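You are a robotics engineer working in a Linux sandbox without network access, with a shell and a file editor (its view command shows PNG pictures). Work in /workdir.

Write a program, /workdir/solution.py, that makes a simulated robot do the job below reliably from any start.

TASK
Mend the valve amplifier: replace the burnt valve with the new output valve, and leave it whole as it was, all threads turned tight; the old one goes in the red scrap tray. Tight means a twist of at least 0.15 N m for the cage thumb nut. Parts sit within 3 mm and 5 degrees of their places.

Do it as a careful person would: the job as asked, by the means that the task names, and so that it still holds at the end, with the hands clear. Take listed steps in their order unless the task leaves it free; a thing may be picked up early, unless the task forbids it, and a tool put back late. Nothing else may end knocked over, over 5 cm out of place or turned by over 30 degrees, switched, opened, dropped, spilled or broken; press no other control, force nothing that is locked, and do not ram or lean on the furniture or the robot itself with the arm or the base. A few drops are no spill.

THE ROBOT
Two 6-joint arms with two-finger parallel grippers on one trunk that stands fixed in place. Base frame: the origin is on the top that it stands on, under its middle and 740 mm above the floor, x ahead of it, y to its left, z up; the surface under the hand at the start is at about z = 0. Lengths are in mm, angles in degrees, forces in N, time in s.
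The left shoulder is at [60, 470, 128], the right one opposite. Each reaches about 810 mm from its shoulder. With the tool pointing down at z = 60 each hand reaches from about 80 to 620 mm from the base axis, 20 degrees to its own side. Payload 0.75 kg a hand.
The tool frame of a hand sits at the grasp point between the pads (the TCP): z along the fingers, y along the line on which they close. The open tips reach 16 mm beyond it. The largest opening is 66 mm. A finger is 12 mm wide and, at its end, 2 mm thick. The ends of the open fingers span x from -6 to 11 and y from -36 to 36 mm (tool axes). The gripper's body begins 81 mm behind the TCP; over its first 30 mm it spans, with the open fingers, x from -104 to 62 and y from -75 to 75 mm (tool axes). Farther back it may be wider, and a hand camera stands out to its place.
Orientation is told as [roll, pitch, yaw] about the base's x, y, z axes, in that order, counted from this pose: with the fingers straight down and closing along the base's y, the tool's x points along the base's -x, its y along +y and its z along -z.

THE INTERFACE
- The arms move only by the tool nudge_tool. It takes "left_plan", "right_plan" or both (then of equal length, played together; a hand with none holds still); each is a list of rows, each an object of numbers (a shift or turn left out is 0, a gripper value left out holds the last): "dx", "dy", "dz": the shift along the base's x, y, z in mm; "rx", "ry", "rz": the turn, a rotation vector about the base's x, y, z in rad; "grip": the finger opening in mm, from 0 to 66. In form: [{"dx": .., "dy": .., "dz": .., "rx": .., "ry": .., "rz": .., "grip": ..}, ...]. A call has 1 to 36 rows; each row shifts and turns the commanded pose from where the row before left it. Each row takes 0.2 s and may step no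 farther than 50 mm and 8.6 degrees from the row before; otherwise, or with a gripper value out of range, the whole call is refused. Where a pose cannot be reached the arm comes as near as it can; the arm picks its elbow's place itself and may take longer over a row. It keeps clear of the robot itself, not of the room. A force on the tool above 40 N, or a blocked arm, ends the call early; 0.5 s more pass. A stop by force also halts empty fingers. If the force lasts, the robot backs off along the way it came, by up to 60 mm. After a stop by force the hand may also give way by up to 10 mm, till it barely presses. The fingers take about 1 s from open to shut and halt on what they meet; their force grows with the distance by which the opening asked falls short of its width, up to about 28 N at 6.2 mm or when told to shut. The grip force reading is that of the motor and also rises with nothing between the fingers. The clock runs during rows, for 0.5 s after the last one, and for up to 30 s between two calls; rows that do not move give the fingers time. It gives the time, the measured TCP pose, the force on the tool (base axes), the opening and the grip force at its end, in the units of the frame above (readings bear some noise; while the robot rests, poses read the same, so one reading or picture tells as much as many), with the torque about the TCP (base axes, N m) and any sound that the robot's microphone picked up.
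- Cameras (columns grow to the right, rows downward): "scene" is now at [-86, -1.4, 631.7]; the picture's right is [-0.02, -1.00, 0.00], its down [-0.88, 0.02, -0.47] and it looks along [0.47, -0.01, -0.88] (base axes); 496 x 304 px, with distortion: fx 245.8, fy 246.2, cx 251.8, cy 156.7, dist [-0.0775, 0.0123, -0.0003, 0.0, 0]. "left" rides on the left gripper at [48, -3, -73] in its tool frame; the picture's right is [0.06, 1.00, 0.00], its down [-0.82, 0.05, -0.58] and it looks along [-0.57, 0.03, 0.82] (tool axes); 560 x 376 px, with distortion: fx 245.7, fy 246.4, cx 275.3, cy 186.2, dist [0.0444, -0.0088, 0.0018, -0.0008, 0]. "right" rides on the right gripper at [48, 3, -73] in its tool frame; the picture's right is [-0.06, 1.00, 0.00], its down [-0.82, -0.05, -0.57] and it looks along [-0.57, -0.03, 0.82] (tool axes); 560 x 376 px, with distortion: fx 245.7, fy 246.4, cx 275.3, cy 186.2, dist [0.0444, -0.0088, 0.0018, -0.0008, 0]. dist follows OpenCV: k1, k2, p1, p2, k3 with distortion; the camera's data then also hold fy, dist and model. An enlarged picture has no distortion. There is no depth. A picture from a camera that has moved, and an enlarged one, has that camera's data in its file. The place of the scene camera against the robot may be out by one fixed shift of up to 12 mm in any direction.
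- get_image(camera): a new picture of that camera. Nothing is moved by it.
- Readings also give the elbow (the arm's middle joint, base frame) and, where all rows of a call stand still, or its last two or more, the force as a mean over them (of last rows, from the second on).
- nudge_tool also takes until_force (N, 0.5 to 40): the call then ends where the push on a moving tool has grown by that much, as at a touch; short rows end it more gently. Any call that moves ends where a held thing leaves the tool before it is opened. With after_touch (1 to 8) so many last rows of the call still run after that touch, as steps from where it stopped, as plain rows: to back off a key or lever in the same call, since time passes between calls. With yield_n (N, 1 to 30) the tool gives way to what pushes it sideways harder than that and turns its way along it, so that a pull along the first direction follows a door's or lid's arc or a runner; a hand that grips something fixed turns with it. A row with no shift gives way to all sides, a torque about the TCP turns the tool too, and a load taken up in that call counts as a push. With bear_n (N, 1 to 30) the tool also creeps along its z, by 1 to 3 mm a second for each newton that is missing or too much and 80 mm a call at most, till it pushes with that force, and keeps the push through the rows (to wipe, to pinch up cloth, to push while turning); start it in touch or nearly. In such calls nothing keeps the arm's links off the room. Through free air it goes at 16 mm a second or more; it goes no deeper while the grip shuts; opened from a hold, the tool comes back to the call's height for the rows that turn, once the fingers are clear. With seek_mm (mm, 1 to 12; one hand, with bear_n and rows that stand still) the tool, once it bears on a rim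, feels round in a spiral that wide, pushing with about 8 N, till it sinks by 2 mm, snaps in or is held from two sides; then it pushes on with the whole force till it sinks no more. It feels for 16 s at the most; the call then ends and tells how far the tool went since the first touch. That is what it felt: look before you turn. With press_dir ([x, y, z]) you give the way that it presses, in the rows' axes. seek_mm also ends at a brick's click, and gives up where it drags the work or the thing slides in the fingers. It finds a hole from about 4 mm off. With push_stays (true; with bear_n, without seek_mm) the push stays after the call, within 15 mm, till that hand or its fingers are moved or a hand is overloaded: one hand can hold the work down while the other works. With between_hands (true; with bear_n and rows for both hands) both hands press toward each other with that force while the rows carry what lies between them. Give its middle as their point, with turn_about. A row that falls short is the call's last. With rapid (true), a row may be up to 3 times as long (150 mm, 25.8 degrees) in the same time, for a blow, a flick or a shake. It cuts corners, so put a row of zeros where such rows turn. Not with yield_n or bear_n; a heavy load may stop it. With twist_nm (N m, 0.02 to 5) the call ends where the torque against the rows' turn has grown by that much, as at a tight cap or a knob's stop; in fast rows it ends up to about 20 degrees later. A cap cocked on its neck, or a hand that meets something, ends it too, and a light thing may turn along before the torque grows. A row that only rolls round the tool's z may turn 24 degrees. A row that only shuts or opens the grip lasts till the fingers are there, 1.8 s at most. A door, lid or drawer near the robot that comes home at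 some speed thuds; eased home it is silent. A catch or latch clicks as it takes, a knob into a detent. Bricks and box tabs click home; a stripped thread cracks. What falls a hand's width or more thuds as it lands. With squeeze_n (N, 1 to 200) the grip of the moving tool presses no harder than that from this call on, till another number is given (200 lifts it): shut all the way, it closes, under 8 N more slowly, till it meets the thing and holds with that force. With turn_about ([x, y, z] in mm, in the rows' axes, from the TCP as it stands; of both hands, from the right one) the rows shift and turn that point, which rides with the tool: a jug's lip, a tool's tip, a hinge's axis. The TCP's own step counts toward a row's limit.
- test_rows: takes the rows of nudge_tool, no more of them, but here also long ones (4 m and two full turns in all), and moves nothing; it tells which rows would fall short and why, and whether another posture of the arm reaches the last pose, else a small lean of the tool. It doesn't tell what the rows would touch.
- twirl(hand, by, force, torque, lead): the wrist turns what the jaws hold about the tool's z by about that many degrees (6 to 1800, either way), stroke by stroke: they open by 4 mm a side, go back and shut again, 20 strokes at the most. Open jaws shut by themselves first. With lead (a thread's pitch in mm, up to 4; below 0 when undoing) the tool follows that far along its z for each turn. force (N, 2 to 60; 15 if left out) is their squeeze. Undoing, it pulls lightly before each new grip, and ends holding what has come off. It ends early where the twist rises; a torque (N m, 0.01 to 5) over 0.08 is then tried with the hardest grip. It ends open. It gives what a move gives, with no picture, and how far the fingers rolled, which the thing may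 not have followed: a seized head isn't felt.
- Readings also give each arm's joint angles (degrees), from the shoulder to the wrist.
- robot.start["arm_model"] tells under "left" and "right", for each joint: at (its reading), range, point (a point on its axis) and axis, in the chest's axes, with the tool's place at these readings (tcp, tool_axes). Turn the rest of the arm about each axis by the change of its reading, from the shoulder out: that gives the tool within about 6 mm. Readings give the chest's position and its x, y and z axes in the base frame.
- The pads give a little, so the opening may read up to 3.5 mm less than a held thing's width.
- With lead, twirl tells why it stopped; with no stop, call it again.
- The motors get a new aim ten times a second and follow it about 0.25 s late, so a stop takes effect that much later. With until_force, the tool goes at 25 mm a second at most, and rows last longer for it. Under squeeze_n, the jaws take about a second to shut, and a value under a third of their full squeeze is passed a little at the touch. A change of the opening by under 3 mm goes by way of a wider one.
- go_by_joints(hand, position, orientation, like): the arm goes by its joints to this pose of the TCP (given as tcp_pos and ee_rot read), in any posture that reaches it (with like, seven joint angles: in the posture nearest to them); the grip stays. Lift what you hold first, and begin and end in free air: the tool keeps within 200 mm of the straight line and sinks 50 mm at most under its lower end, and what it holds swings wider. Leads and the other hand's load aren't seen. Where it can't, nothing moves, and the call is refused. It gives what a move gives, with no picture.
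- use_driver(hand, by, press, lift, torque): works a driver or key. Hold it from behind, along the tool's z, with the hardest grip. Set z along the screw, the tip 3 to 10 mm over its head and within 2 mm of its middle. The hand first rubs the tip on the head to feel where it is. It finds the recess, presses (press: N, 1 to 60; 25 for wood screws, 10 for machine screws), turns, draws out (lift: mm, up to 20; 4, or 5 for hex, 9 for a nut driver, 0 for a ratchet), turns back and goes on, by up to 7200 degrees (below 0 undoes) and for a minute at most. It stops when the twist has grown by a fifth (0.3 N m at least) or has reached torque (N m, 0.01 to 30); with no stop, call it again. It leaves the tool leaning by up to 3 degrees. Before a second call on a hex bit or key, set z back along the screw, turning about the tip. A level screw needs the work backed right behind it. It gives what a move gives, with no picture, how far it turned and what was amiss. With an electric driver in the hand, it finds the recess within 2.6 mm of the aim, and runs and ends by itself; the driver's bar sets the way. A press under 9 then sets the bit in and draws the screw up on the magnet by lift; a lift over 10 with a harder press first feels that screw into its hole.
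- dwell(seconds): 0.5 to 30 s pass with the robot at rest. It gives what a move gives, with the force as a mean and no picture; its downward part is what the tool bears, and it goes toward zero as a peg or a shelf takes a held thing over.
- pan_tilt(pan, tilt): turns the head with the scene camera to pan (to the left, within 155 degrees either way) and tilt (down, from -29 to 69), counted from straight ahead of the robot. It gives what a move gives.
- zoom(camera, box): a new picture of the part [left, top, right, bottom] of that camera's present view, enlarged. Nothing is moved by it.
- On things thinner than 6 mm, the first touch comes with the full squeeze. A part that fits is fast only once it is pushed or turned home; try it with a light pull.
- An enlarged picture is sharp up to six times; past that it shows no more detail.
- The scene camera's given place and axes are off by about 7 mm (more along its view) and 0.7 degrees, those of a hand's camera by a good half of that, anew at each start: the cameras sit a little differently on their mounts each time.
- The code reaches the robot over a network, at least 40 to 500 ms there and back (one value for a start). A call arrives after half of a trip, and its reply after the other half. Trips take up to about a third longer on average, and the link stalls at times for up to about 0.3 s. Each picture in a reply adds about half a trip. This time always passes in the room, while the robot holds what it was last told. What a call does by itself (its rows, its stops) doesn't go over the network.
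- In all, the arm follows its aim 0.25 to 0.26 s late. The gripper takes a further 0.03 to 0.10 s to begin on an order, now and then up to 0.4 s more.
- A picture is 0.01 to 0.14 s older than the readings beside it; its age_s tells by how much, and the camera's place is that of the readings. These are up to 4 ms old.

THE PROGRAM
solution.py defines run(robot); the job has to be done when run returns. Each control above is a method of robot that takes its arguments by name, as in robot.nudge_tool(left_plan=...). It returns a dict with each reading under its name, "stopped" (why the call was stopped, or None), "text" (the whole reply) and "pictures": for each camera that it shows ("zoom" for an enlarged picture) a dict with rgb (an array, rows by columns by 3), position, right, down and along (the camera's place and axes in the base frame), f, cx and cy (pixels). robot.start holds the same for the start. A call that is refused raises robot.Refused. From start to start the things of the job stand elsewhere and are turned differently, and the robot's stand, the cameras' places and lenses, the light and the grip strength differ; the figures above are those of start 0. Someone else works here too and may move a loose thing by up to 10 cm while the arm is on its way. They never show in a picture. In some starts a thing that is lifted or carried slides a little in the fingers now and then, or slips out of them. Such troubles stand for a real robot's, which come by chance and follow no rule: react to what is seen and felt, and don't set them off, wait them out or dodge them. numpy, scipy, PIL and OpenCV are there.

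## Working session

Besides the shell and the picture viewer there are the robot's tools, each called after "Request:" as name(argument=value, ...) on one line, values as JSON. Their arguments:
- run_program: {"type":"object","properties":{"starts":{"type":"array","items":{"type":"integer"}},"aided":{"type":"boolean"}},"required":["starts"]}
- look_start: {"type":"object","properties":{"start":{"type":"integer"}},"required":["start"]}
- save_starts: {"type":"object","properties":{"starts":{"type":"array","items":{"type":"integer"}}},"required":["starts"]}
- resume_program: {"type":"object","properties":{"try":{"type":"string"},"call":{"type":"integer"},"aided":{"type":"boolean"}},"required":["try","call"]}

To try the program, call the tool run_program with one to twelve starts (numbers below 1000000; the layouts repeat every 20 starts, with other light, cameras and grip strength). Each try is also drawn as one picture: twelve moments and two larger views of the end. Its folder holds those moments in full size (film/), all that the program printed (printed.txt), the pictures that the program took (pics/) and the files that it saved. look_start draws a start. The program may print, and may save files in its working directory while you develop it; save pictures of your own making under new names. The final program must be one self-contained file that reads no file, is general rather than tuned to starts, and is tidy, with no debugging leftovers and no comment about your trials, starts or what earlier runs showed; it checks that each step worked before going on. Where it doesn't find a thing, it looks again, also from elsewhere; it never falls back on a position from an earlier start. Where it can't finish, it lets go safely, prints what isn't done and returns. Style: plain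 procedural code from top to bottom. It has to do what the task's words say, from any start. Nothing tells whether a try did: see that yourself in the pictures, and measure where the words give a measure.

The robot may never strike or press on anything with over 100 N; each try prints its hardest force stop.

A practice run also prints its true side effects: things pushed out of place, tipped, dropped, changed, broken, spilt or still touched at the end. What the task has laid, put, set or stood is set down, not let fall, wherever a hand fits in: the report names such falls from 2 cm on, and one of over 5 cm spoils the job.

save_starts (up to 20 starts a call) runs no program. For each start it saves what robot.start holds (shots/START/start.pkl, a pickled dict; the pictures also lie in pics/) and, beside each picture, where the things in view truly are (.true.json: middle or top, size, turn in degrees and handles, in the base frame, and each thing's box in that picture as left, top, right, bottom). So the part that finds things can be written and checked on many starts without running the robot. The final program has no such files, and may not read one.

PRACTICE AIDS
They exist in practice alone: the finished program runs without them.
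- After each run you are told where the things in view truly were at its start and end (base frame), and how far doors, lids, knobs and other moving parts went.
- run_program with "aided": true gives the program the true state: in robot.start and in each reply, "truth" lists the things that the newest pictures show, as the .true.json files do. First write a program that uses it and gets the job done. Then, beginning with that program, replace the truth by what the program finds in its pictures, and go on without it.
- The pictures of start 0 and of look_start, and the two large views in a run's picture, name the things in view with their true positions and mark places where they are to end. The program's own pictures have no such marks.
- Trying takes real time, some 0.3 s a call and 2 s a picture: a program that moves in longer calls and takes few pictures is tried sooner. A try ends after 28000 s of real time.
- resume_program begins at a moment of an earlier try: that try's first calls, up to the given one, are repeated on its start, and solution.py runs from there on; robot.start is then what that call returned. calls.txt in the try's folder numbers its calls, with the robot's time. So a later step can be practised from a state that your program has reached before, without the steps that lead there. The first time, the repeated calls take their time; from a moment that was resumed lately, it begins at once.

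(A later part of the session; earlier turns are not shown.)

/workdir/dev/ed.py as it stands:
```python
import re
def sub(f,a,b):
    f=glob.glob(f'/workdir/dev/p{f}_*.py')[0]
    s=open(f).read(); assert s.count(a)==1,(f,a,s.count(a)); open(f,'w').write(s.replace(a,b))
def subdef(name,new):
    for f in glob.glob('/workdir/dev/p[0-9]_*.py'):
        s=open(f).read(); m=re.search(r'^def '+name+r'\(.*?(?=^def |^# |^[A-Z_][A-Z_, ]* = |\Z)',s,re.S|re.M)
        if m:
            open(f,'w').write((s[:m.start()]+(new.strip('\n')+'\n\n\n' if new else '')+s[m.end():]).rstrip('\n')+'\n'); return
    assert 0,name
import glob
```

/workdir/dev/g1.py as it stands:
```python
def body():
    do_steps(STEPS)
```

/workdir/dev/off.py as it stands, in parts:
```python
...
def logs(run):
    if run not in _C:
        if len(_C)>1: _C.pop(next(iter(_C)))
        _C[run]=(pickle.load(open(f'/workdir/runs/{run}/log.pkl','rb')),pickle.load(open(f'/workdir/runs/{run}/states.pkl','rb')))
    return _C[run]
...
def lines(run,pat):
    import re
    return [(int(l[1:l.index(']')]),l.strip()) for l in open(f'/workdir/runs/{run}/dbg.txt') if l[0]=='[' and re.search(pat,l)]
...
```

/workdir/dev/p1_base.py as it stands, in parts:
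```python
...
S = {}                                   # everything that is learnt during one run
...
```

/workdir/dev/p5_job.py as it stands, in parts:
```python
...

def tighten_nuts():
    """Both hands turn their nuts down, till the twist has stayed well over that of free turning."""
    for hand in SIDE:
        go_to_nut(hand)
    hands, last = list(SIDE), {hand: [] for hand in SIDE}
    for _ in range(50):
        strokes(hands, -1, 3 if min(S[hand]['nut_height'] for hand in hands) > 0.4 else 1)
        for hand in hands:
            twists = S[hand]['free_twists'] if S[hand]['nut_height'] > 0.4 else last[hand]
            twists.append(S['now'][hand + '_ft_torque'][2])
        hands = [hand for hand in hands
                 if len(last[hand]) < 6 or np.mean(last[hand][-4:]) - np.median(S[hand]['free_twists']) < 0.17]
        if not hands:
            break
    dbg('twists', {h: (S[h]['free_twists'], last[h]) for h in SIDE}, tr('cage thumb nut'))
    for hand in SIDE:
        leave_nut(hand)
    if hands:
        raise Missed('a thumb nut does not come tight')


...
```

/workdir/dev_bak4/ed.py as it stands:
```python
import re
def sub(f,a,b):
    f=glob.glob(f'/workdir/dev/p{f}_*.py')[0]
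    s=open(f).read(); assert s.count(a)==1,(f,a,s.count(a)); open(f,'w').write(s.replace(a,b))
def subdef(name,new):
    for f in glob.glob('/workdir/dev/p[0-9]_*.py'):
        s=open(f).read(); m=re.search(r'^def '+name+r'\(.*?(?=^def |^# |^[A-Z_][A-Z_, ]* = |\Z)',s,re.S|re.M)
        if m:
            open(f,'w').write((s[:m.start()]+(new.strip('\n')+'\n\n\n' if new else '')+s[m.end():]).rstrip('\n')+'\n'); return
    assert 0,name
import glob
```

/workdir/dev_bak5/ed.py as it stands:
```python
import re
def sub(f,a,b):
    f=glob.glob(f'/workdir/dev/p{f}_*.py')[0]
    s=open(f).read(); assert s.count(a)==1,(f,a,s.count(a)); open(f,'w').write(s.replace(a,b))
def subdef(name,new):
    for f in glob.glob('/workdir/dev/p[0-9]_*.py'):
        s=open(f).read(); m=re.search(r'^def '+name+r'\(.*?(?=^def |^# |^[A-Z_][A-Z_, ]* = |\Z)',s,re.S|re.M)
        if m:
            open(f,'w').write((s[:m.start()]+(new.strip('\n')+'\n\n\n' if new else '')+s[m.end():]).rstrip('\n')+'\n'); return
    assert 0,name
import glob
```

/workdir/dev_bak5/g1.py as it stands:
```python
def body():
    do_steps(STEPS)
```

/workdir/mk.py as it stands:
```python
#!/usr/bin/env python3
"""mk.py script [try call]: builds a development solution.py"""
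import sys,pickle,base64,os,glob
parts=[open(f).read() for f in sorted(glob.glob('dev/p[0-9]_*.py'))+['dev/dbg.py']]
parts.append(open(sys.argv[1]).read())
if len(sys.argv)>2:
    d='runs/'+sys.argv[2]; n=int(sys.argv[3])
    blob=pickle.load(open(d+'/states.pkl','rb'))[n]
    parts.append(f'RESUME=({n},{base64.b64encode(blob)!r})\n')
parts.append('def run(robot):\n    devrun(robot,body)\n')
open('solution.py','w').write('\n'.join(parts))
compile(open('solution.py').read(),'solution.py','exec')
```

View /workdir/runs/027_start18/film.png

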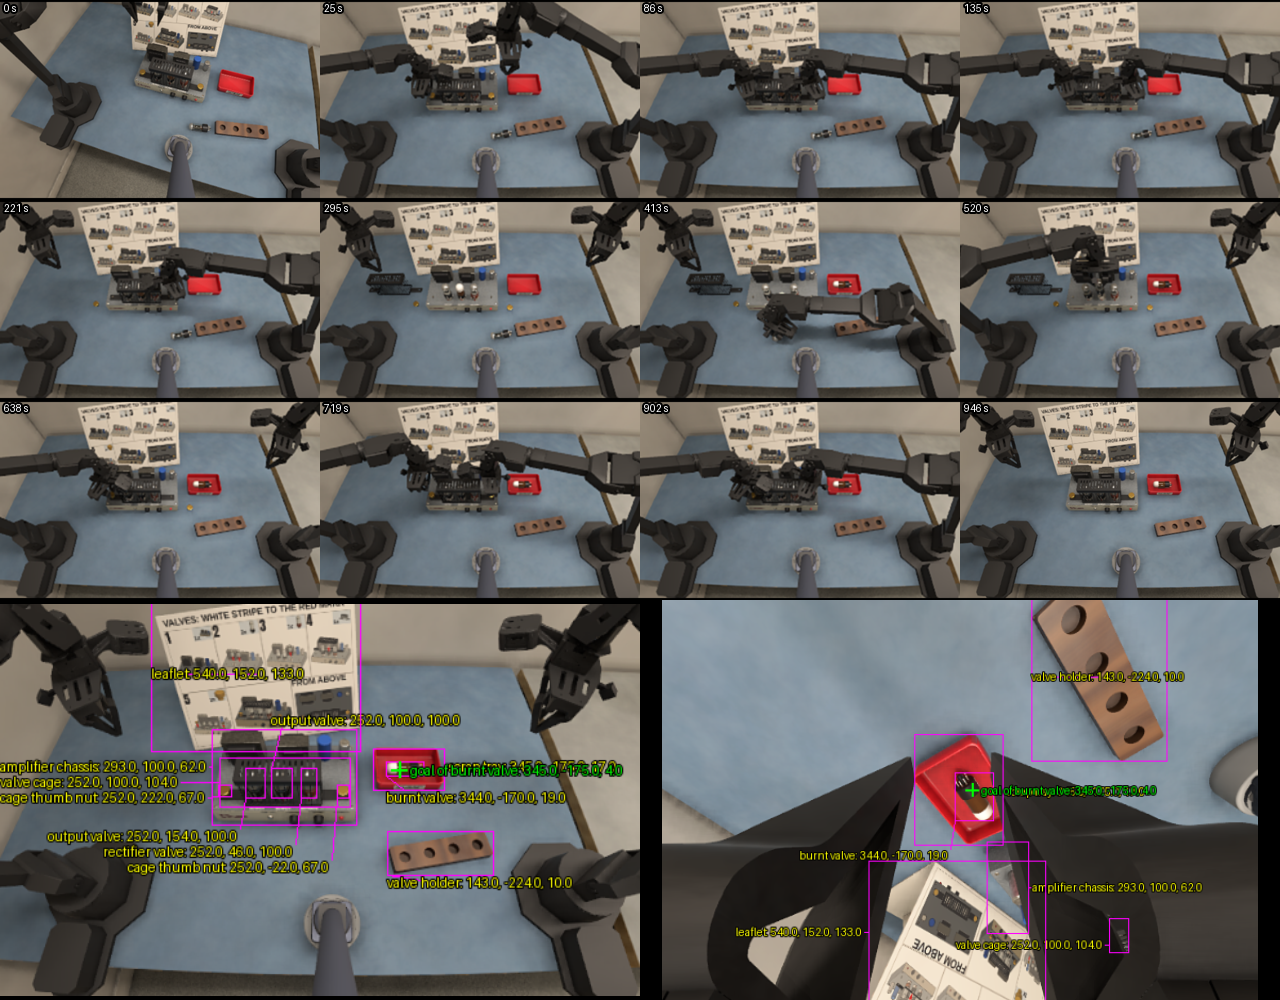

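```bash
cd /workdir; cat > /tmp/e1.py <<'E'
exec(open('/workdir/dev/ed.py').read())
sub(5,'''        hands = [hand for hand in hands
                 if len(last[hand]) < 6 or np.mean(last[hand][-4:]) - np.median(S[hand]['free_twists']) < 0.17]
''','''        hands = [hand for hand in hands if not is_tight(np.array(last[hand]) - np.median(S[hand]['free_twists']))]
''')
sub(5,'''def tighten_nuts():
    """Both hands turn their nuts down, till the twist has stayed well over that of free turning."""''','''def is_tight(twists):
    """Whether these twists, counted from that of free turning, show a nut that has stopped and been turned hard."""
    return (twists > 0.08).sum() >= 4 and np.sort(twists)[-2:].mean() > 0.18


def tighten_nuts():
    """Both hands turn their nuts down, till they are tight."""''')
sub(5,"np.median(S[hand]['free_twists']))]","np.median(S[hand]['free_twists'] or 0.15))]")
E
python3 /tmp/e1.py; ./mk.py dev/g1.py
```

```text
(no output)
```

Request:
run_program(starts=[100,101,104,105,106,110,111,112,114,116,117,119], aided=true)

```text
start 100: the program ran to its end; ended at 918 s after 397 calls; force stops 0; side effects: none; picture: runs/028_start100/film.png
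truly, at the start (base frame, mm): valve cage middle [252.0, 50.0, 104.0], turned -90.0 degrees; output valve middle [252.0, 104.0, 100.0], turned -90.0 degrees; output valve middle [135.0, -181.0, 43.0], turned 143.0 degrees; rectifier valve middle [252.0, -4.0, 100.0], turned -90.0 degrees; cage thumb nut middle [252.0, 172.0, 68.0], turned -90.0 degrees; cage thumb nut middle [252.0, -72.0, 68.0], turned -90.0 degrees; burnt valve middle [252.0, 50.0, 100.0], turned -90.0 degrees; red scrap tray top [345.0, -225.0, 4.0], turned -90.0 degrees; amplifier chassis middle [293.0, 50.0, 62.0], turned -90.0 degrees; scrap tray middle [345.0, -225.0, 17.0], turned -90.0 degrees; valve holder middle [235.0, -270.0, 10.0], turned 0.0 degrees; leaflet middle [595.0, 81.0, 133.0], turned -95.0 degrees
truly, at the end (base frame, mm): valve cage middle [252.0, 50.0, 104.0], turned -90.0 degrees; output valve middle [252.0, 104.0, 101.0], turned -90.0 degrees; output valve middle [252.0, 50.0, 100.0], turned -90.0 degrees; rectifier valve middle [252.0, -4.0, 100.0], turned -90.0 degrees; cage thumb nut middle [252.0, 172.0, 67.0], turned -75.0 degrees; cage thumb nut middle [252.0, -72.0, 67.0], turned -51.0 degrees; burnt valve middle [349.0, -229.0, 19.0], turned -169.0 degrees; red scrap tray top [345.0, -225.0, 4.0], turned -90.0 degrees; valve holder middle [235.0, -270.0, 10.0], turned 0.0 degrees; scrap tray middle [345.0, -225.0, 17.0], turned -90.0 degrees; amplifier chassis middle [293.0, 50.0, 62.0], turned -90.0 degrees
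taking the cage off: the cage slipped out of the fingers
The amplifier is mended.

start 101: the program ran to its end; ended at 305 s after 122 calls; force stops 0; side effects: none; picture: runs/028_start101/film.png
truly, at the start (base frame, mm): valve cage middle [252.0, 50.0, 104.0], turned -90.0 degrees; output valve middle [252.0, 104.0, 100.0], turned -90.0 degrees; output valve middle [114.0, 111.0, 43.0], turned -36.0 degrees; rectifier valve middle [252.0, -4.0, 100.0], turned -90.0 degrees; cage thumb nut middle [252.0, 172.0, 68.0], turned -90.0 degrees; cage thumb nut middle [252.0, -72.0, 68.0], turned -90.0 degrees; burnt valve middle [252.0, 50.0, 100.0], turned -90.0 degrees; red scrap tray top [345.0, -225.0, 4.0], turned -90.0 degrees; amplifier chassis middle [293.0, 50.0, 62.0], turned -90.0 degrees; scrap tray middle [345.0, -225.0, 17.0], turned -90.0 degrees; leaflet middle [577.0, -54.0, 133.0], turned -97.0 degrees; valve holder middle [235.0, -270.0, 10.0], turned 0.0 degrees
truly, at the end (base frame, mm): valve cage middle [252.0, 50.0, 104.0], turned -90.0 degrees; output valve middle [252.0, 104.0, 100.0], turned -90.0 degrees; output valve middle [114.0, 111.0, 43.0], turned -36.0 degrees; rectifier valve middle [252.0, -4.0, 100.0], turned -90.0 degrees; cage thumb nut middle [229.0, 261.0, 10.0], turned -71.0 degrees; cage thumb nut middle [227.0, -139.0, 10.0], turned 155.0 degrees; burnt valve middle [252.0, 50.0, 100.0], turned -90.0 degrees; valve holder middle [235.0, -270.0, 10.0], turned 0.0 degrees; scrap tray middle [345.0, -225.0, 17.0], turned -90.0 degrees; amplifier chassis middle [293.0, 50.0, 62.0], turned -90.0 degrees; leaflet middle [577.0, -54.0, 133.0], turned -97.0 degrees
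undoing the thumb nuts: the right hand cannot reach
undoing the thumb nuts: the right hand cannot reach
undoing the thumb nuts: the right hand cannot reach
undoing the thumb nuts: the right hand cannot reach
undoing the thumb nuts: the right hand cannot reach
undoing the thumb nuts: the right hand cannot reach
undoing the thumb nuts: the right hand cannot reach
letting go: the right hand cannot reach
letting go: the right hand cannot reach
letting go: the right hand cannot reach
Not done: undoing the thumb nuts, taking the cage off, laying the burnt valve in the tray, fitting the new valve, putting the cage back, putting the thumb nuts on, tightening the thumb nuts, the last check.

start 104: the program ran to its end; ended at 834 s after 354 calls; force stops 0; side effects: none; picture: runs/028_start104/film.png
truly, at the start (base frame, mm): valve cage middle [202.0, 100.0, 104.0], turned -90.0 degrees; output valve middle [202.0, 154.0, 100.0], turned -90.0 degrees; output valve middle [60.0, 93.0, 43.0], turned -83.0 degrees; rectifier valve middle [202.0, 46.0, 100.0], turned -90.0 degrees; cage thumb nut middle [202.0, 222.0, 68.0], turned -90.0 degrees; cage thumb nut middle [202.0, -22.0, 68.0], turned -90.0 degrees; burnt valve middle [202.0, 100.0, 100.0], turned -90.0 degrees; red scrap tray top [295.0, -175.0, 4.0], turned -90.0 degrees; amplifier chassis middle [243.0, 100.0, 62.0], turned -90.0 degrees; valve holder middle [185.0, -220.0, 10.0], turned 0.0 degrees; leaflet middle [520.0, 64.0, 133.0], turned -82.0 degrees; scrap tray middle [295.0, -175.0, 17.0], turned -90.0 degrees
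truly, at the end (base frame, mm): valve cage middle [202.0, 101.0, 104.0], turned -90.0 degrees; output valve middle [202.0, 154.0, 100.0], turned -90.0 degrees; output valve middle [202.0, 100.0, 100.0], turned -90.0 degrees; rectifier valve middle [202.0, 46.0, 100.0], turned -90.0 degrees; cage thumb nut middle [202.0, 222.0, 67.0], turned -72.0 degrees; cage thumb nut middle [202.0, -22.0, 67.0], turned -46.0 degrees; burnt valve middle [292.0, -179.0, 19.0], turned -169.0 degrees; red scrap tray top [295.0, -175.0, 4.0], turned -90.0 degrees; valve holder middle [185.0, -220.0, 10.0], turned 0.0 degrees; scrap tray middle [295.0, -175.0, 17.0], turned -90.0 degrees; amplifier chassis middle [243.0, 100.0, 62.0], turned -90.0 degrees; leaflet middle [520.0, 64.0, 133.0], turned -82.0 degrees
The amplifier is mended.

start 105: the program ran to its end; ended at 812 s after 347 calls; force stops 0; side effects: none; picture: runs/028_start105/film.png
truly, at the start (base frame, mm): valve cage middle [252.0, 50.0, 104.0], turned -90.0 degrees; output valve middle [252.0, 104.0, 100.0], turned -90.0 degrees; output valve middle [92.0, -113.0, 43.0], turned 174.0 degrees; rectifier valve middle [252.0, -4.0, 100.0], turned -90.0 degrees; cage thumb nut middle [252.0, 172.0, 68.0], turned -90.0 degrees; cage thumb nut middle [252.0, -72.0, 68.0], turned -90.0 degrees; burnt valve middle [252.0, 50.0, 100.0], turned -90.0 degrees; red scrap tray top [345.0, -225.0, 4.0], turned -90.0 degrees; amplifier chassis middle [293.0, 50.0, 62.0], turned -90.0 degrees; scrap tray middle [345.0, -225.0, 17.0], turned -90.0 degrees; valve holder middle [235.0, -270.0, 10.0], turned 0.0 degrees; leaflet middle [588.0, 145.0, 133.0], turned -85.0 degrees
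truly, at the end (base frame, mm): valve cage middle [253.0, 50.0, 104.0], turned -90.0 degrees; output valve middle [252.0, 104.0, 100.0], turned -90.0 degrees; output valve middle [252.0, 50.0, 100.0], turned -91.0 degrees; rectifier valve middle [252.0, -4.0, 100.0], turned -90.0 degrees; cage thumb nut middle [252.0, 172.0, 67.0], turned -72.0 degrees; cage thumb nut middle [252.0, -72.0, 67.0], turned 171.0 degrees; burnt valve middle [345.0, -232.0, 19.0], turned -168.0 degrees; red scrap tray top [345.0, -225.0, 4.0], turned -90.0 degrees; valve holder middle [235.0, -270.0, 10.0], turned 0.0 degrees; scrap tray middle [345.0, -225.0, 17.0], turned -90.0 degrees; amplifier chassis middle [293.0, 50.0, 62.0], turned -90.0 degrees; leaflet middle [588.0, 145.0, 133.0], turned -85.0 degrees
The amplifier is mended.

start 106: the program ran to its end; ended at 886 s after 394 calls; force stops 0; side effects: none; picture: runs/028_start106/film.png
truly, at the start (base frame, mm): valve cage middle [252.0, 50.0, 104.0], turned -90.0 degrees; output valve middle [252.0, 104.0, 100.0], turned -90.0 degrees; output valve middle [102.0, -216.0, 43.0], turned -77.0 degrees; rectifier valve middle [252.0, -4.0, 100.0], turned -90.0 degrees; cage thumb nut middle [252.0, 172.0, 68.0], turned -90.0 degrees; cage thumb nut middle [252.0, -72.0, 68.0], turned -90.0 degrees; burnt valve middle [252.0, 50.0, 100.0], turned -90.0 degrees; red scrap tray top [345.0, -225.0, 4.0], turned -90.0 degrees; amplifier chassis middle [293.0, 50.0, 62.0], turned -90.0 degrees; scrap tray middle [345.0, -225.0, 17.0], turned -90.0 degrees; valve holder middle [235.0, -270.0, 10.0], turned 0.0 degrees; leaflet middle [508.0, -26.0, 133.0], turned -90.0 degrees
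truly, at the end (base frame, mm): valve cage middle [252.0, 51.0, 104.0], turned -90.0 degrees; output valve middle [252.0, 104.0, 100.0], turned -90.0 degrees; output valve middle [252.0, 50.0, 100.0], turned -90.0 degrees; rectifier valve middle [252.0, -4.0, 100.0], turned -90.0 degrees; cage thumb nut middle [252.0, 172.0, 67.0], turned 2.0 degrees; cage thumb nut middle [252.0, -72.0, 67.0], turned 171.0 degrees; burnt valve middle [350.0, -229.0, 19.0], turned 11.0 degrees; red scrap tray top [345.0, -225.0, 4.0], turned -90.0 degrees; valve holder middle [235.0, -270.0, 10.0], turned 0.0 degrees; scrap tray middle [345.0, -225.0, 17.0], turned -90.0 degrees; amplifier chassis middle [293.0, 50.0, 62.0], turned -90.0 degrees; leaflet middle [508.0, -26.0, 133.0], turned -90.0 degrees
fitting the new valve: the right hand cannot reach
drawing back: the right hand cannot reach
The amplifier is mended.

start 110: the program ran to its end; ended at 837 s after 358 calls; force stops 0; side effects: none; picture: runs/028_start110/film.png
truly, at the start (base frame, mm): valve cage middle [252.0, 50.0, 104.0], turned -90.0 degrees; output valve middle [252.0, 104.0, 100.0], turned -90.0 degrees; output valve middle [109.0, 130.0, 43.0], turned 42.0 degrees; rectifier valve middle [252.0, -4.0, 100.0], turned -90.0 degrees; cage thumb nut middle [252.0, 172.0, 68.0], turned -90.0 degrees; cage thumb nut middle [252.0, -72.0, 68.0], turned -90.0 degrees; burnt valve middle [252.0, 50.0, 100.0], turned -90.0 degrees; red scrap tray top [345.0, -225.0, 4.0], turned -90.0 degrees; amplifier chassis middle [293.0, 50.0, 62.0], turned -90.0 degrees; leaflet middle [540.0, 30.0, 133.0], turned -97.0 degrees; valve holder middle [235.0, -270.0, 10.0], turned 0.0 degrees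; scrap tray middle [345.0, -225.0, 17.0], turned -90.0 degrees
truly, at the end (base frame, mm): valve cage middle [253.0, 50.0, 104.0], turned -90.0 degrees; output valve middle [252.0, 104.0, 100.0], turned -90.0 degrees; output valve middle [252.0, 50.0, 100.0], turned -89.0 degrees; rectifier valve middle [252.0, -4.0, 101.0], turned -89.0 degrees; cage thumb nut middle [252.0, 172.0, 67.0], turned -80.0 degrees; cage thumb nut middle [252.0, -72.0, 67.0], turned -12.0 degrees; burnt valve middle [344.0, -232.0, 19.0], turned -168.0 degrees; red scrap tray top [345.0, -225.0, 4.0], turned -90.0 degrees; valve holder middle [235.0, -270.0, 10.0], turned 0.0 degrees; scrap tray middle [345.0, -225.0, 17.0], turned -90.0 degrees; amplifier chassis middle [293.0, 50.0, 62.0], turned -90.0 degrees; leaflet middle [540.0, 30.0, 133.0], turned -97.0 degrees
putting the thumb nuts on: the left nut is not where it was
The amplifier is mended.

start 111: the program ran to its end; ended at 827 s after 358 calls; force stops 0; side effects: none; picture: runs/028_start111/film.png
truly, at the start (base frame, mm): valve cage middle [252.0, 50.0, 104.0], turned -90.0 degrees; output valve middle [252.0, 104.0, 100.0], turned -90.0 degrees; output valve middle [110.0, -11.0, 43.0], turned -134.0 degrees; rectifier valve middle [252.0, -4.0, 100.0], turned -90.0 degrees; cage thumb nut middle [252.0, 172.0, 68.0], turned -90.0 degrees; cage thumb nut middle [252.0, -72.0, 68.0], turned -90.0 degrees; burnt valve middle [252.0, 50.0, 100.0], turned -90.0 degrees; red scrap tray top [345.0, -225.0, 4.0], turned -90.0 degrees; amplifier chassis middle [293.0, 50.0, 62.0], turned -90.0 degrees; scrap tray middle [345.0, -225.0, 17.0], turned -90.0 degrees; valve holder middle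 [235.0, -270.0, 10.0], turned 0.0 degrees; leaflet middle [583.0, 143.0, 133.0], turned -91.0 degrees
truly, at the end (base frame, mm): valve cage middle [252.0, 50.0, 104.0], turned -90.0 degrees; output valve middle [252.0, 104.0, 100.0], turned -90.0 degrees; output valve middle [252.0, 50.0, 100.0], turned -89.0 degrees; rectifier valve middle [252.0, -4.0, 100.0], turned -90.0 degrees; cage thumb nut middle [252.0, 172.0, 67.0], turned -74.0 degrees; cage thumb nut middle [252.0, -72.0, 67.0], turned -83.0 degrees; burnt valve middle [346.0, -229.0, 19.0], turned -168.0 degrees; red scrap tray top [345.0, -225.0, 4.0], turned -90.0 degrees; valve holder middle [235.0, -270.0, 10.0], turned 0.0 degrees; scrap tray middle [345.0, -225.0, 17.0], turned -90.0 degrees; amplifier chassis middle [293.0, 50.0, 62.0], turned -90.0 degrees; leaflet middle [583.0, 143.0, 133.0], turned -91.0 degrees
The amplifier is mended.

start 112: the program ran to its end; ended at 882 s after 400 calls; force stops 0; side effects: none; picture: runs/028_start112/film.png
truly, at the start (base frame, mm): valve cage middle [252.0, 50.0, 104.0], turned -90.0 degrees; output valve middle [252.0, 104.0, 100.0], turned -90.0 degrees; output valve middle [105.0, -190.0, 43.0], turned 177.0 degrees; rectifier valve middle [252.0, -4.0, 100.0], turned -90.0 degrees; cage thumb nut middle [252.0, 172.0, 68.0], turned -90.0 degrees; cage thumb nut middle [252.0, -72.0, 68.0], turned -90.0 degrees; burnt valve middle [252.0, 50.0, 100.0], turned -90.0 degrees; red scrap tray top [345.0, -225.0, 4.0], turned -90.0 degrees; amplifier chassis middle [293.0, 50.0, 62.0], turned -90.0 degrees; scrap tray middle [345.0, -225.0, 17.0], turned -90.0 degrees; valve holder middle [235.0, -270.0, 10.0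], turned 0.0 degrees; leaflet middle [569.0, 173.0, 133.0], turned -76.0 degrees
truly, at the end (base frame, mm): valve cage middle [252.0, 50.0, 104.0], turned -90.0 degrees; output valve middle [252.0, 104.0, 100.0], turned -90.0 degrees; output valve middle [252.0, 50.0, 100.0], turned -90.0 degrees; rectifier valve middle [252.0, -4.0, 101.0], turned -89.0 degrees; cage thumb nut middle [252.0, 172.0, 67.0], turned 2.0 degrees; cage thumb nut middle [252.0, -72.0, 67.0], turned 132.0 degrees; burnt valve middle [348.0, -229.0, 19.0], turned 12.0 degrees; red scrap tray top [345.0, -225.0, 4.0], turned -90.0 degrees; valve holder middle [235.0, -270.0, 10.0], turned 0.0 degrees; scrap tray middle [345.0, -225.0, 17.0], turned -90.0 degrees; amplifier chassis middle [293.0, 50.0, 62.0], turned -90.0 degrees; leaflet middle [569.0, 173.0, 133.0], turned -76.0 degrees
fitting the new valve: the right hand cannot reach
The amplifier is mended.

start 114: the program ran to its end; ended at 804 s after 342 calls; force stops 0; side effects: none; picture: runs/028_start114/film.png
truly, at the start (base frame, mm): valve cage middle [252.0, 50.0, 104.0], turned -90.0 degrees; output valve middle [252.0, 104.0, 100.0], turned -90.0 degrees; output valve middle [43.0, -88.0, 43.0], turned 140.0 degrees; rectifier valve middle [252.0, -4.0, 100.0], turned -90.0 degrees; cage thumb nut middle [252.0, 172.0, 68.0], turned -90.0 degrees; cage thumb nut middle [252.0, -72.0, 68.0], turned -90.0 degrees; burnt valve middle [252.0, 50.0, 100.0], turned -90.0 degrees; red scrap tray top [345.0, -225.0, 4.0], turned -90.0 degrees; amplifier chassis middle [293.0, 50.0, 62.0], turned -90.0 degrees; scrap tray middle [345.0, -225.0, 17.0], turned -90.0 degrees; valve holder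 middle [235.0, -270.0, 10.0], turned 0.0 degrees; leaflet middle [526.0, 29.0, 133.0], turned -95.0 degrees
truly, at the end (base frame, mm): valve cage middle [252.0, 50.0, 104.0], turned -90.0 degrees; output valve middle [252.0, 104.0, 100.0], turned -90.0 degrees; output valve middle [252.0, 50.0, 100.0], turned -88.0 degrees; rectifier valve middle [252.0, -4.0, 100.0], turned -90.0 degrees; cage thumb nut middle [252.0, 172.0, 67.0], turned -86.0 degrees; cage thumb nut middle [252.0, -72.0, 67.0], turned 165.0 degrees; burnt valve middle [346.0, -235.0, 19.0], turned -10.0 degrees; red scrap tray top [345.0, -225.0, 4.0], turned -90.0 degrees; valve holder middle [235.0, -270.0, 10.0], turned 0.0 degrees; scrap tray middle [345.0, -225.0, 17.0], turned -90.0 degrees; amplifier chassis middle [293.0, 50.0, 62.0], turned -90.0 degrees; leaflet middle [526.0, 29.0, 133.0], turned -95.0 degrees
The amplifier is mended.

start 116: the program ran to its end; ended at 834 s after 343 calls; force stops 0; side effects: none; picture: runs/028_start116/film.png
truly, at the start (base frame, mm): valve cage middle [202.0, 100.0, 104.0], turned -90.0 degrees; output valve middle [202.0, 154.0, 100.0], turned -90.0 degrees; output valve middle [85.0, 73.0, 43.0], turned 170.0 degrees; rectifier valve middle [202.0, 46.0, 100.0], turned -90.0 degrees; cage thumb nut middle [202.0, 222.0, 68.0], turned -90.0 degrees; cage thumb nut middle [202.0, -22.0, 68.0], turned -90.0 degrees; burnt valve middle [202.0, 100.0, 100.0], turned -90.0 degrees; red scrap tray top [295.0, -175.0, 4.0], turned -90.0 degrees; amplifier chassis middle [243.0, 100.0, 62.0], turned -90.0 degrees; leaflet middle [464.0, 39.0, 133.0], turned -92.0 degrees; valve holder middle [185.0, -220.0, 10.0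], turned 0.0 degrees; scrap tray middle [295.0, -175.0, 17.0], turned -90.0 degrees
truly, at the end (base frame, mm): valve cage middle [202.0, 99.0, 104.0], turned -90.0 degrees; output valve middle [202.0, 154.0, 100.0], turned -90.0 degrees; output valve middle [202.0, 100.0, 100.0], turned -90.0 degrees; rectifier valve middle [202.0, 46.0, 100.0], turned -90.0 degrees; cage thumb nut middle [202.0, 222.0, 67.0], turned 154.0 degrees; cage thumb nut middle [202.0, -22.0, 67.0], turned -113.0 degrees; burnt valve middle [295.0, -181.0, 19.0], turned -169.0 degrees; red scrap tray top [295.0, -175.0, 4.0], turned -90.0 degrees; valve holder middle [185.0, -220.0, 10.0], turned 0.0 degrees; scrap tray middle [295.0, -175.0, 17.0], turned -90.0 degrees; amplifier chassis middle [243.0, 100.0, 62.0], turned -90.0 degrees; leaflet middle [464.0, 39.0, 133.0], turned -92.0 degrees
The amplifier is mended.

start 117: the program ran to its end; ended at 911 s after 363 calls; force stops 0; side effects: none; picture: runs/028_start117/film.png
truly, at the start (base frame, mm): valve cage middle [252.0, 50.0, 104.0], turned -90.0 degrees; output valve middle [252.0, 104.0, 100.0], turned -90.0 degrees; output valve middle [139.0, -160.0, 43.0], turned 107.0 degrees; rectifier valve middle [252.0, -4.0, 100.0], turned -90.0 degrees; cage thumb nut middle [252.0, 172.0, 68.0], turned -90.0 degrees; cage thumb nut middle [252.0, -72.0, 68.0], turned -90.0 degrees; burnt valve middle [252.0, 50.0, 100.0], turned -90.0 degrees; red scrap tray top [345.0, -225.0, 4.0], turned -90.0 degrees; amplifier chassis middle [293.0, 50.0, 62.0], turned -90.0 degrees; scrap tray middle [345.0, -225.0, 17.0], turned -90.0 degrees; valve holder middle [235.0, -270.0, 10.0], turned 0.0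 degrees; leaflet middle [541.0, -75.0, 133.0], turned -86.0 degrees
truly, at the end (base frame, mm): valve cage middle [253.0, 50.0, 104.0], turned -90.0 degrees; output valve middle [252.0, 104.0, 100.0], turned -90.0 degrees; output valve middle [252.0, 50.0, 100.0], turned -87.0 degrees; rectifier valve middle [252.0, -4.0, 100.0], turned -90.0 degrees; cage thumb nut middle [252.0, 172.0, 67.0], turned -62.0 degrees; cage thumb nut middle [252.0, -72.0, 67.0], turned -43.0 degrees; burnt valve middle [344.0, -235.0, 19.0], turned -170.0 degrees; red scrap tray top [345.0, -225.0, 4.0], turned -90.0 degrees; valve holder middle [235.0, -270.0, 10.0], turned 0.0 degrees; scrap tray middle [345.0, -225.0, 17.0], turned -90.0 degrees; amplifier chassis middle [293.0, 50.0, 62.0], turned -90.0 degrees; leaflet middle [541.0, -75.0, 133.0], turned -86.0 degrees
The amplifier is mended.

start 119: the program ran to its end; ended at 831 s after 388 calls; force stops 0; side effects: none; picture: runs/028_start119/film.png
truly, at the start (base frame, mm): valve cage middle [152.0, 50.0, 104.0], turned -90.0 degrees; output valve middle [152.0, 104.0, 100.0], turned -90.0 degrees; output valve middle [28.0, -116.0, 43.0], turned 137.0 degrees; rectifier valve middle [152.0, -4.0, 100.0], turned -90.0 degrees; cage thumb nut middle [152.0, 172.0, 68.0], turned -90.0 degrees; cage thumb nut middle [152.0, -72.0, 68.0], turned -90.0 degrees; burnt valve middle [152.0, 50.0, 100.0], turned -90.0 degrees; red scrap tray top [245.0, -225.0, 4.0], turned -90.0 degrees; amplifier chassis middle [193.0, 50.0, 62.0], turned -90.0 degrees; leaflet middle [486.0, 145.0, 133.0], turned -99.0 degrees; scrap tray middle [245.0, -225.0, 17.0], turned -90.0 degrees; valve holder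 middle [135.0, -270.0, 10.0], turned 0.0 degrees
truly, at the end (base frame, mm): valve cage middle [153.0, 50.0, 104.0], turned -90.0 degrees; output valve middle [152.0, 104.0, 100.0], turned -90.0 degrees; output valve middle [152.0, 50.0, 100.0], turned -90.0 degrees; rectifier valve middle [152.0, -4.0, 100.0], turned -90.0 degrees; cage thumb nut middle [152.0, 172.0, 67.0], turned -114.0 degrees; cage thumb nut middle [152.0, -72.0, 67.0], turned 17.0 degrees; burnt valve middle [245.0, -229.0, 19.0], turned -10.0 degrees; red scrap tray top [245.0, -225.0, 4.0], turned -90.0 degrees; scrap tray middle [245.0, -225.0, 17.0], turned -90.0 degrees; valve holder middle [135.0, -270.0, 10.0], turned 0.0 degrees; leaflet middle [486.0, 145.0, 133.0], turned -99.0 degrees; amplifier chassis middle [193.0, 50.0, 62.0], turned -90.0 degrees
laying the burnt valve in the tray: a pose is out of reach
The amplifier is mended.
```

```bash
cd /workdir; for s in 101 106 112 119 100; do echo "== $s"; grep -n -B9 -A3 -m1 "TROUBLE" runs/028_start$s/dbg.txt | cut -c1-330; done
```

```text
== 101
69-[73] pulled right t 241.40 [   1.52 -118.89   95.48] tilt [ 0.32 -0.15] yaw 111.9 F [-0.1, -0.7, -4.7] T [0.14, -0.05, 0.02] gap 22.40 gf 33.20 q6 -46.20
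70-[74] travel right 7 [[-10.0, -222.0, 101.0], [-24.0, -190.0, 43.0]] ends [ 9.64 19.1 ] 14
71-[77] bearing right score 0.70 n 22 x [ 0.56  0.67 -0.05] [ 0.02 -0.   -0.15]
72-[77] hold right nut score 0.42 n 41 x [-0.85  0.04 -0.01] [-0.01  0.   -0.  ]
73-[78] settled right 1 1.03 [-0.5  -0.88  0.19 -0.06 -0.01 -0.04]
74-[79] bearing right score 0.53 n 19 x [ 0.24  0.89 -0.1 ] [-0.01  0.01 -0.07]
75-[79] hold right nut score 0.39 n 41 x [-0.83 -0.01 -0.  ] [-0.02  0.01 -0.  ]
76-[79] settled right 0 0.97 [-0.4  -0.84  0.39 -0.13 -0.1  -0.07]
77-[82] touched right -8 [-0.09  0.23  0.82 -0.15  0.1  -0.13] [-0.7, -2.0, 18.6]
78:[85] TROUBLE undoing the thumb nuts the right hand cannot reach
79-[90] TROUBLE undoing the thumb nuts the right hand cannot reach
80-[94] TROUBLE undoing the thumb nuts the right hand cannot reach
81-[98] TROUBLE undoing the thumb nuts the right hand cannot reach
== 106
184-[207] settled right 2 0.35 [ 0.14  0.02 -1.61 -0.04 -0.   -0.02]
185-[207] [([0.0, 54.0, 100.0], -90.0, 0), ([0.0, 0.0, 120.0], -90.0, 0)]
186-[210] touched right 2 [-0.16 -0.93 -2.3   0.16 -0.08  0.06] [6.4, 16.1, 5.7]
187-[211]    >> nudge_tool heard: snap | STOPPED None
188-[211] press right t 472.80 [  1.66   0.32 130.08] tilt [-0.51  0.85] yaw -0.1 F [4.7, 11.4, 10.9] T [-0.13, 0.04, -0.01] gap 27.40 gf 32.50 q6 68.60
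189-[212] press right t 473.90 [  1.47   0.22 130.09] tilt [-0.41  0.75] yaw -0.1 F [-1.7, -5.4, 6.4] T [0.1, 0.2, 0.08] gap 27.40 gf 33.00 q6 68.70
190-[213] press right t 475.10 [  1.56   0.43 129.99] tilt [-0.71  0.75] yaw -0.1 F [-3.0, -10.7, 13.5] T [0.33, 0.11, 0.09] gap 27.60 gf 33.00 q6 68.70
191-[214] hold new valve score 0.59 n 190 x [ 0.21  0.03 -0.21] [-0.14 -0.23 -0.  ]
192-[214] above 1.62 ['heard: snap'] [([0.0, 54.0, 100.0], -90.0, 0), ([0.0, 0.0, 100.0], -90.0, 0)]
193:[216] TROUBLE fitting the new valve the right hand cannot reach
194-[220] TROUBLE drawing back the right hand cannot reach
195-[221] travel right 0 [[12.0, -378.0, 260.0]] ends [ 14.68 181.2 ] 14
196-[225] amp score 0.85 n 440 x [-0.38 -1.07  0.53] [0.11 0.47 0.07]
== 112
187-[202] settled right 5 2.06 [ 0.59  1.28  2.57  0.39 -0.26  0.03]
188-[202] [([0.0, 54.0, 100.0], -90.0, 0), ([-1.0, -1.0, 116.0], -90.0, 1)]
189-[205] touched right 2 [ 0.18  0.6  -2.06  0.16 -0.07 -0.1 ] [-2.4, -6.8, -1.3]
190-[206]    >> nudge_tool heard: snap | STOPPED None
191-[206] press right t 462.80 [  2.22   0.75 130.11] tilt [-0.92 -0.35] yaw 13.7 F [-3.8, -9.1, 0.1] T [0.26, 0.0, 0.02] gap 27.30 gf 28.40 q6 55.60
192-[207] press right t 464.00 [  2.29   0.95 130.02] tilt [-1.23 -0.32] yaw 13.8 F [-4.9, -9.3, 11.9] T [0.47, 0.03, -0.11] gap 27.30 gf 28.10 q6 55.60
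193-[208] press right t 465.20 [  2.29   0.95 130.02] tilt [-1.23 -0.32] yaw 13.7 F [-2.5, -4.4, 15.3] T [0.4, 0.14, 0.07] gap 27.40 gf 28.20 q6 55.60
194-[209] hold new valve score 0.56 n 183 x [-0.01  0.02 -0.06] [-0.11  0.11 -0.  ]
195-[209] above 0.63 ['heard: snap'] [([0.0, 54.0, 100.0], -90.0, 0), ([0.0, 0.0, 100.0], -90.0, 0)]
196:[211] TROUBLE fitting the new valve the right hand cannot reach
197-[216]    >> nudge_tool heard: pop | STOPPED None
198-[216] travel right 19 [[-65.0, -189.0, 260.0], [14.0, -386.0, 260.0]] ends [  8.35 197.42] 14
199-[220] amp score 0.84 n 440 x [-0.41 -0.74  0.38] [-0.03  0.23 -0.16]
== 119
113-[126] shut right t 317.80 [ -0.27   1.55 131.78] tilt [0.16 0.05] yaw 90.2 F [2.3, 8.8, -0.6] T [-0.03, -0.04, 0.04] gap 27.70 gf 32.90 q6 -7.00
114-[127]    >> nudge_tool heard: pop | STOPPED None
115-[127] pull right t 319.20 [ -0.34   1.89 142.67] tilt [0.26 0.04] yaw 90.1 F [-0.6, -4.9, -4.1] T [-0.05, 0.02, -0.01] gap 27.70 gf 33.20 q6 -6.90
116-[129] hold burnt valve score 0.85 n 103 x [-0.21 -0.06 -0.43] [ 0.05 -0.26 -0.  ]
117-[130] travel right 35 [[14.0, -46.0, 249.0], [92.0, -271.0, 116.0]] ends [21.85 32.63] 14
118-[132] bearing right score 0.76 n 200 x [ 1.1  -1.02  1.31] [ 0.02 -0.22 -0.24]
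119-[132] hold burnt valve score 0.82 n 105 x [0.35 0.04 0.3 ] [-0.03  0.45  0.  ]
120-[132] sight tray score 0.82 n 62 x [-0.1  -1.47 -0.5 ] [-0.22 -0.01 -0.2 ]
121-[133]    >> nudge_tool right hand out of reach, approached as far as the arm can: row 27 (row 27: joint 6 at its end (1 is at the shoulder); short by 2.0 mm and 4.0 degrees) | STOPPED None
122:[133] TROUBLE laying the burnt valve in the tray a pose is out of reach
123-[135] travel right 0 [[92.0, -276.0, 114.0]] ends [19.05 32.77] 14
124-[138] bearing right score 0.00 n 0 x [0. 0. 0.] [0. 0. 0.]
125-[138] hold burnt valve score 0.93 n 105 x [ 0.01 -0.02  0.15] [-0.   -0.06 -0.  ]
== 100
85-[98] settled left 1 0.23 [-0.12  0.05  0.71  0.24 -0.12 -0.19]
86-[99] bearing left score 0.87 n 173 x [ 0.1   0.13 -0.06] [-0.   -0.03  0.03]
87-[99] settled left 0 0.23 [ 0.    0.07  0.88  0.18 -0.06 -0.14]
88-[100] settled left 0 0.93 [-0.18 -0.88  0.52  0.14  0.09 -0.14]
89-[101] shut left t 299.10 [ -0.13   0.78 148.19] tilt [-0.04  0.  ] yaw -90.0 F [-2.0, 6.4, 0.3] T [-0.37, -0.25, -0.04] gap 53.30 gf 32.90 q6 -27.20
90-[102] pull left t 300.70 [  0.47   0.62 153.25] tilt [ 0.16 -0.09] yaw -89.9 F [-0.5, 0.7, -6.7] T [-0.14, 0.0, 0.04] gap 53.30 gf 32.60 q6 -27.20
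91-[104] hold cage score 0.79 n 147 x [ 0.02  0.06 -0.48] [ 0.2  -0.26 -0.01]
92-[106] travel left 22 [[22.0, 238.0, 252.0], [56.0, 341.0, 112.0]] ends [25.74 20.  ] 14
93-[107]    >> nudge_tool stopped in row 34 (left hand): the held thing left the tool; the commanded pose is now the measured one | STOPPED stopped in row 34 (left hand): the held thing left the tool; the commanded pose is now the measured one
94:[107] TROUBLE taking the cage off the cage slipped out of the fingers
95-[111] travel left 0 [[5.0, 296.0, 260.0]] ends [ 97.07 169.37] 14
96-[115] amp score 0.86 n 440 x [-0.33 -0.95  0.21] [-0.04  0.33  0.03]
97-[115] amp moved by [ 0.6   0.04 -0.  ] -0.01
```

```bash
cd /workdir; cat > /tmp/a.py <<'E'
exec(open('/workdir/dev/off.py').read())
for run in sorted(glob.glob('runs/02[78]_*')):
    run=run[5:]; L=logs(run)[0]; last={}; out=[]
    for i,(n,a,r) in enumerate(L):
        for t in r.get('truth',[]):
            if t['name'] in('rectifier valve','output valve','amplifier chassis','valve holder','scrap tray','leaflet') and 'centre' in t:
                key=t['name']
                if key=='output valve':
                    c=[x for x in r['truth'] if x['name']=='amplifier chassis']
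                    if not c or abs(t['centre'][1]-c[0]['centre'][1]-54)>8 or t['centre'][2]<90 or t['centre'][2]>106: continue
                v=(t['centre'],t['yaw'],t['tilt'])
                if key in last and last[key]!=v: out.append((i+1,key,v))
                last[key]=v
    print(run,out[:6],[ (k,l.split('STEP')[1][:14]) for k,l in lines(run,'STEP')] if out else '')
E
python3 /tmp/a.py
```

```text
027_start15 [] 
027_start18 [] 
027_start2 [] 
027_start3 [] 
027_start8 [] 
027_start9 [] 
028_start100 [(238, 'output valve', ([252.0, 102.0, 102.0], -91.0, 2)), (240, 'output valve', ([252.0, 104.0, 101.0], -90.0, 0))] [(1, ' finding the p'), (17, ' undoing the t'), (90, ' taking the ca'), (127, ' laying the bu'), (168, ' fitting the n'), (216, ' putting the c'), (271, ' putting the t'), (348, ' tightening th'), (389, ' the last chec')]
028_start101 [] 
028_start104 [] 
028_start105 [] 
028_start106 [] 
028_start110 [(207, 'rectifier valve', ([252.0, -2.0, 101.0], -90.0, 2)), (208, 'rectifier valve', ([252.0, -3.0, 101.0], -90.0, 1)), (211, 'rectifier valve', ([252.0, -2.0, 102.0], -90.0, 2)), (212, 'rectifier valve', ([252.0, -3.0, 102.0], -89.0, 2)), (213, 'rectifier valve', ([252.0, -3.0, 102.0], -90.0, 2)), (216, 'rectifier valve', ([252.0, -2.0, 102.0], -90.0, 2))] [(1, ' finding the p'), (17, ' undoing the t'), (78, ' taking the ca'), (103, ' laying the bu'), (143, ' fitting the n'), (183, ' putting the c'), (230, ' putting the t'), (312, ' tightening th'), (350, ' the last chec')]
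028_start111 [] 
028_start112 [(244, 'rectifier valve', ([252.0, -3.0, 101.0], -90.0, 1)), (247, 'rectifier valve', ([252.0, -3.0, 101.0], -89.0, 1)), (248, 'rectifier valve', ([252.0, -3.0, 101.0], -90.0, 1)), (250, 'rectifier valve', ([252.0, -3.0, 101.0], -90.0, 2)), (251, 'rectifier valve', ([252.0, -3.0, 102.0], -90.0, 2)), (253, 'rectifier valve', ([252.0, -1.0, 102.0], -89.0, 5))] [(1, ' finding the p'), (17, ' undoing the t'), (81, ' taking the ca'), (106, ' laying the bu'), (151, ' fitting the n'), (226, ' putting the c'), (290, ' putting the t'), (352, ' tightening th'), (392, ' the last chec')]
028_start114 [] 
028_start116 [] 
028_start117 [] 
028_start119 [] 
```

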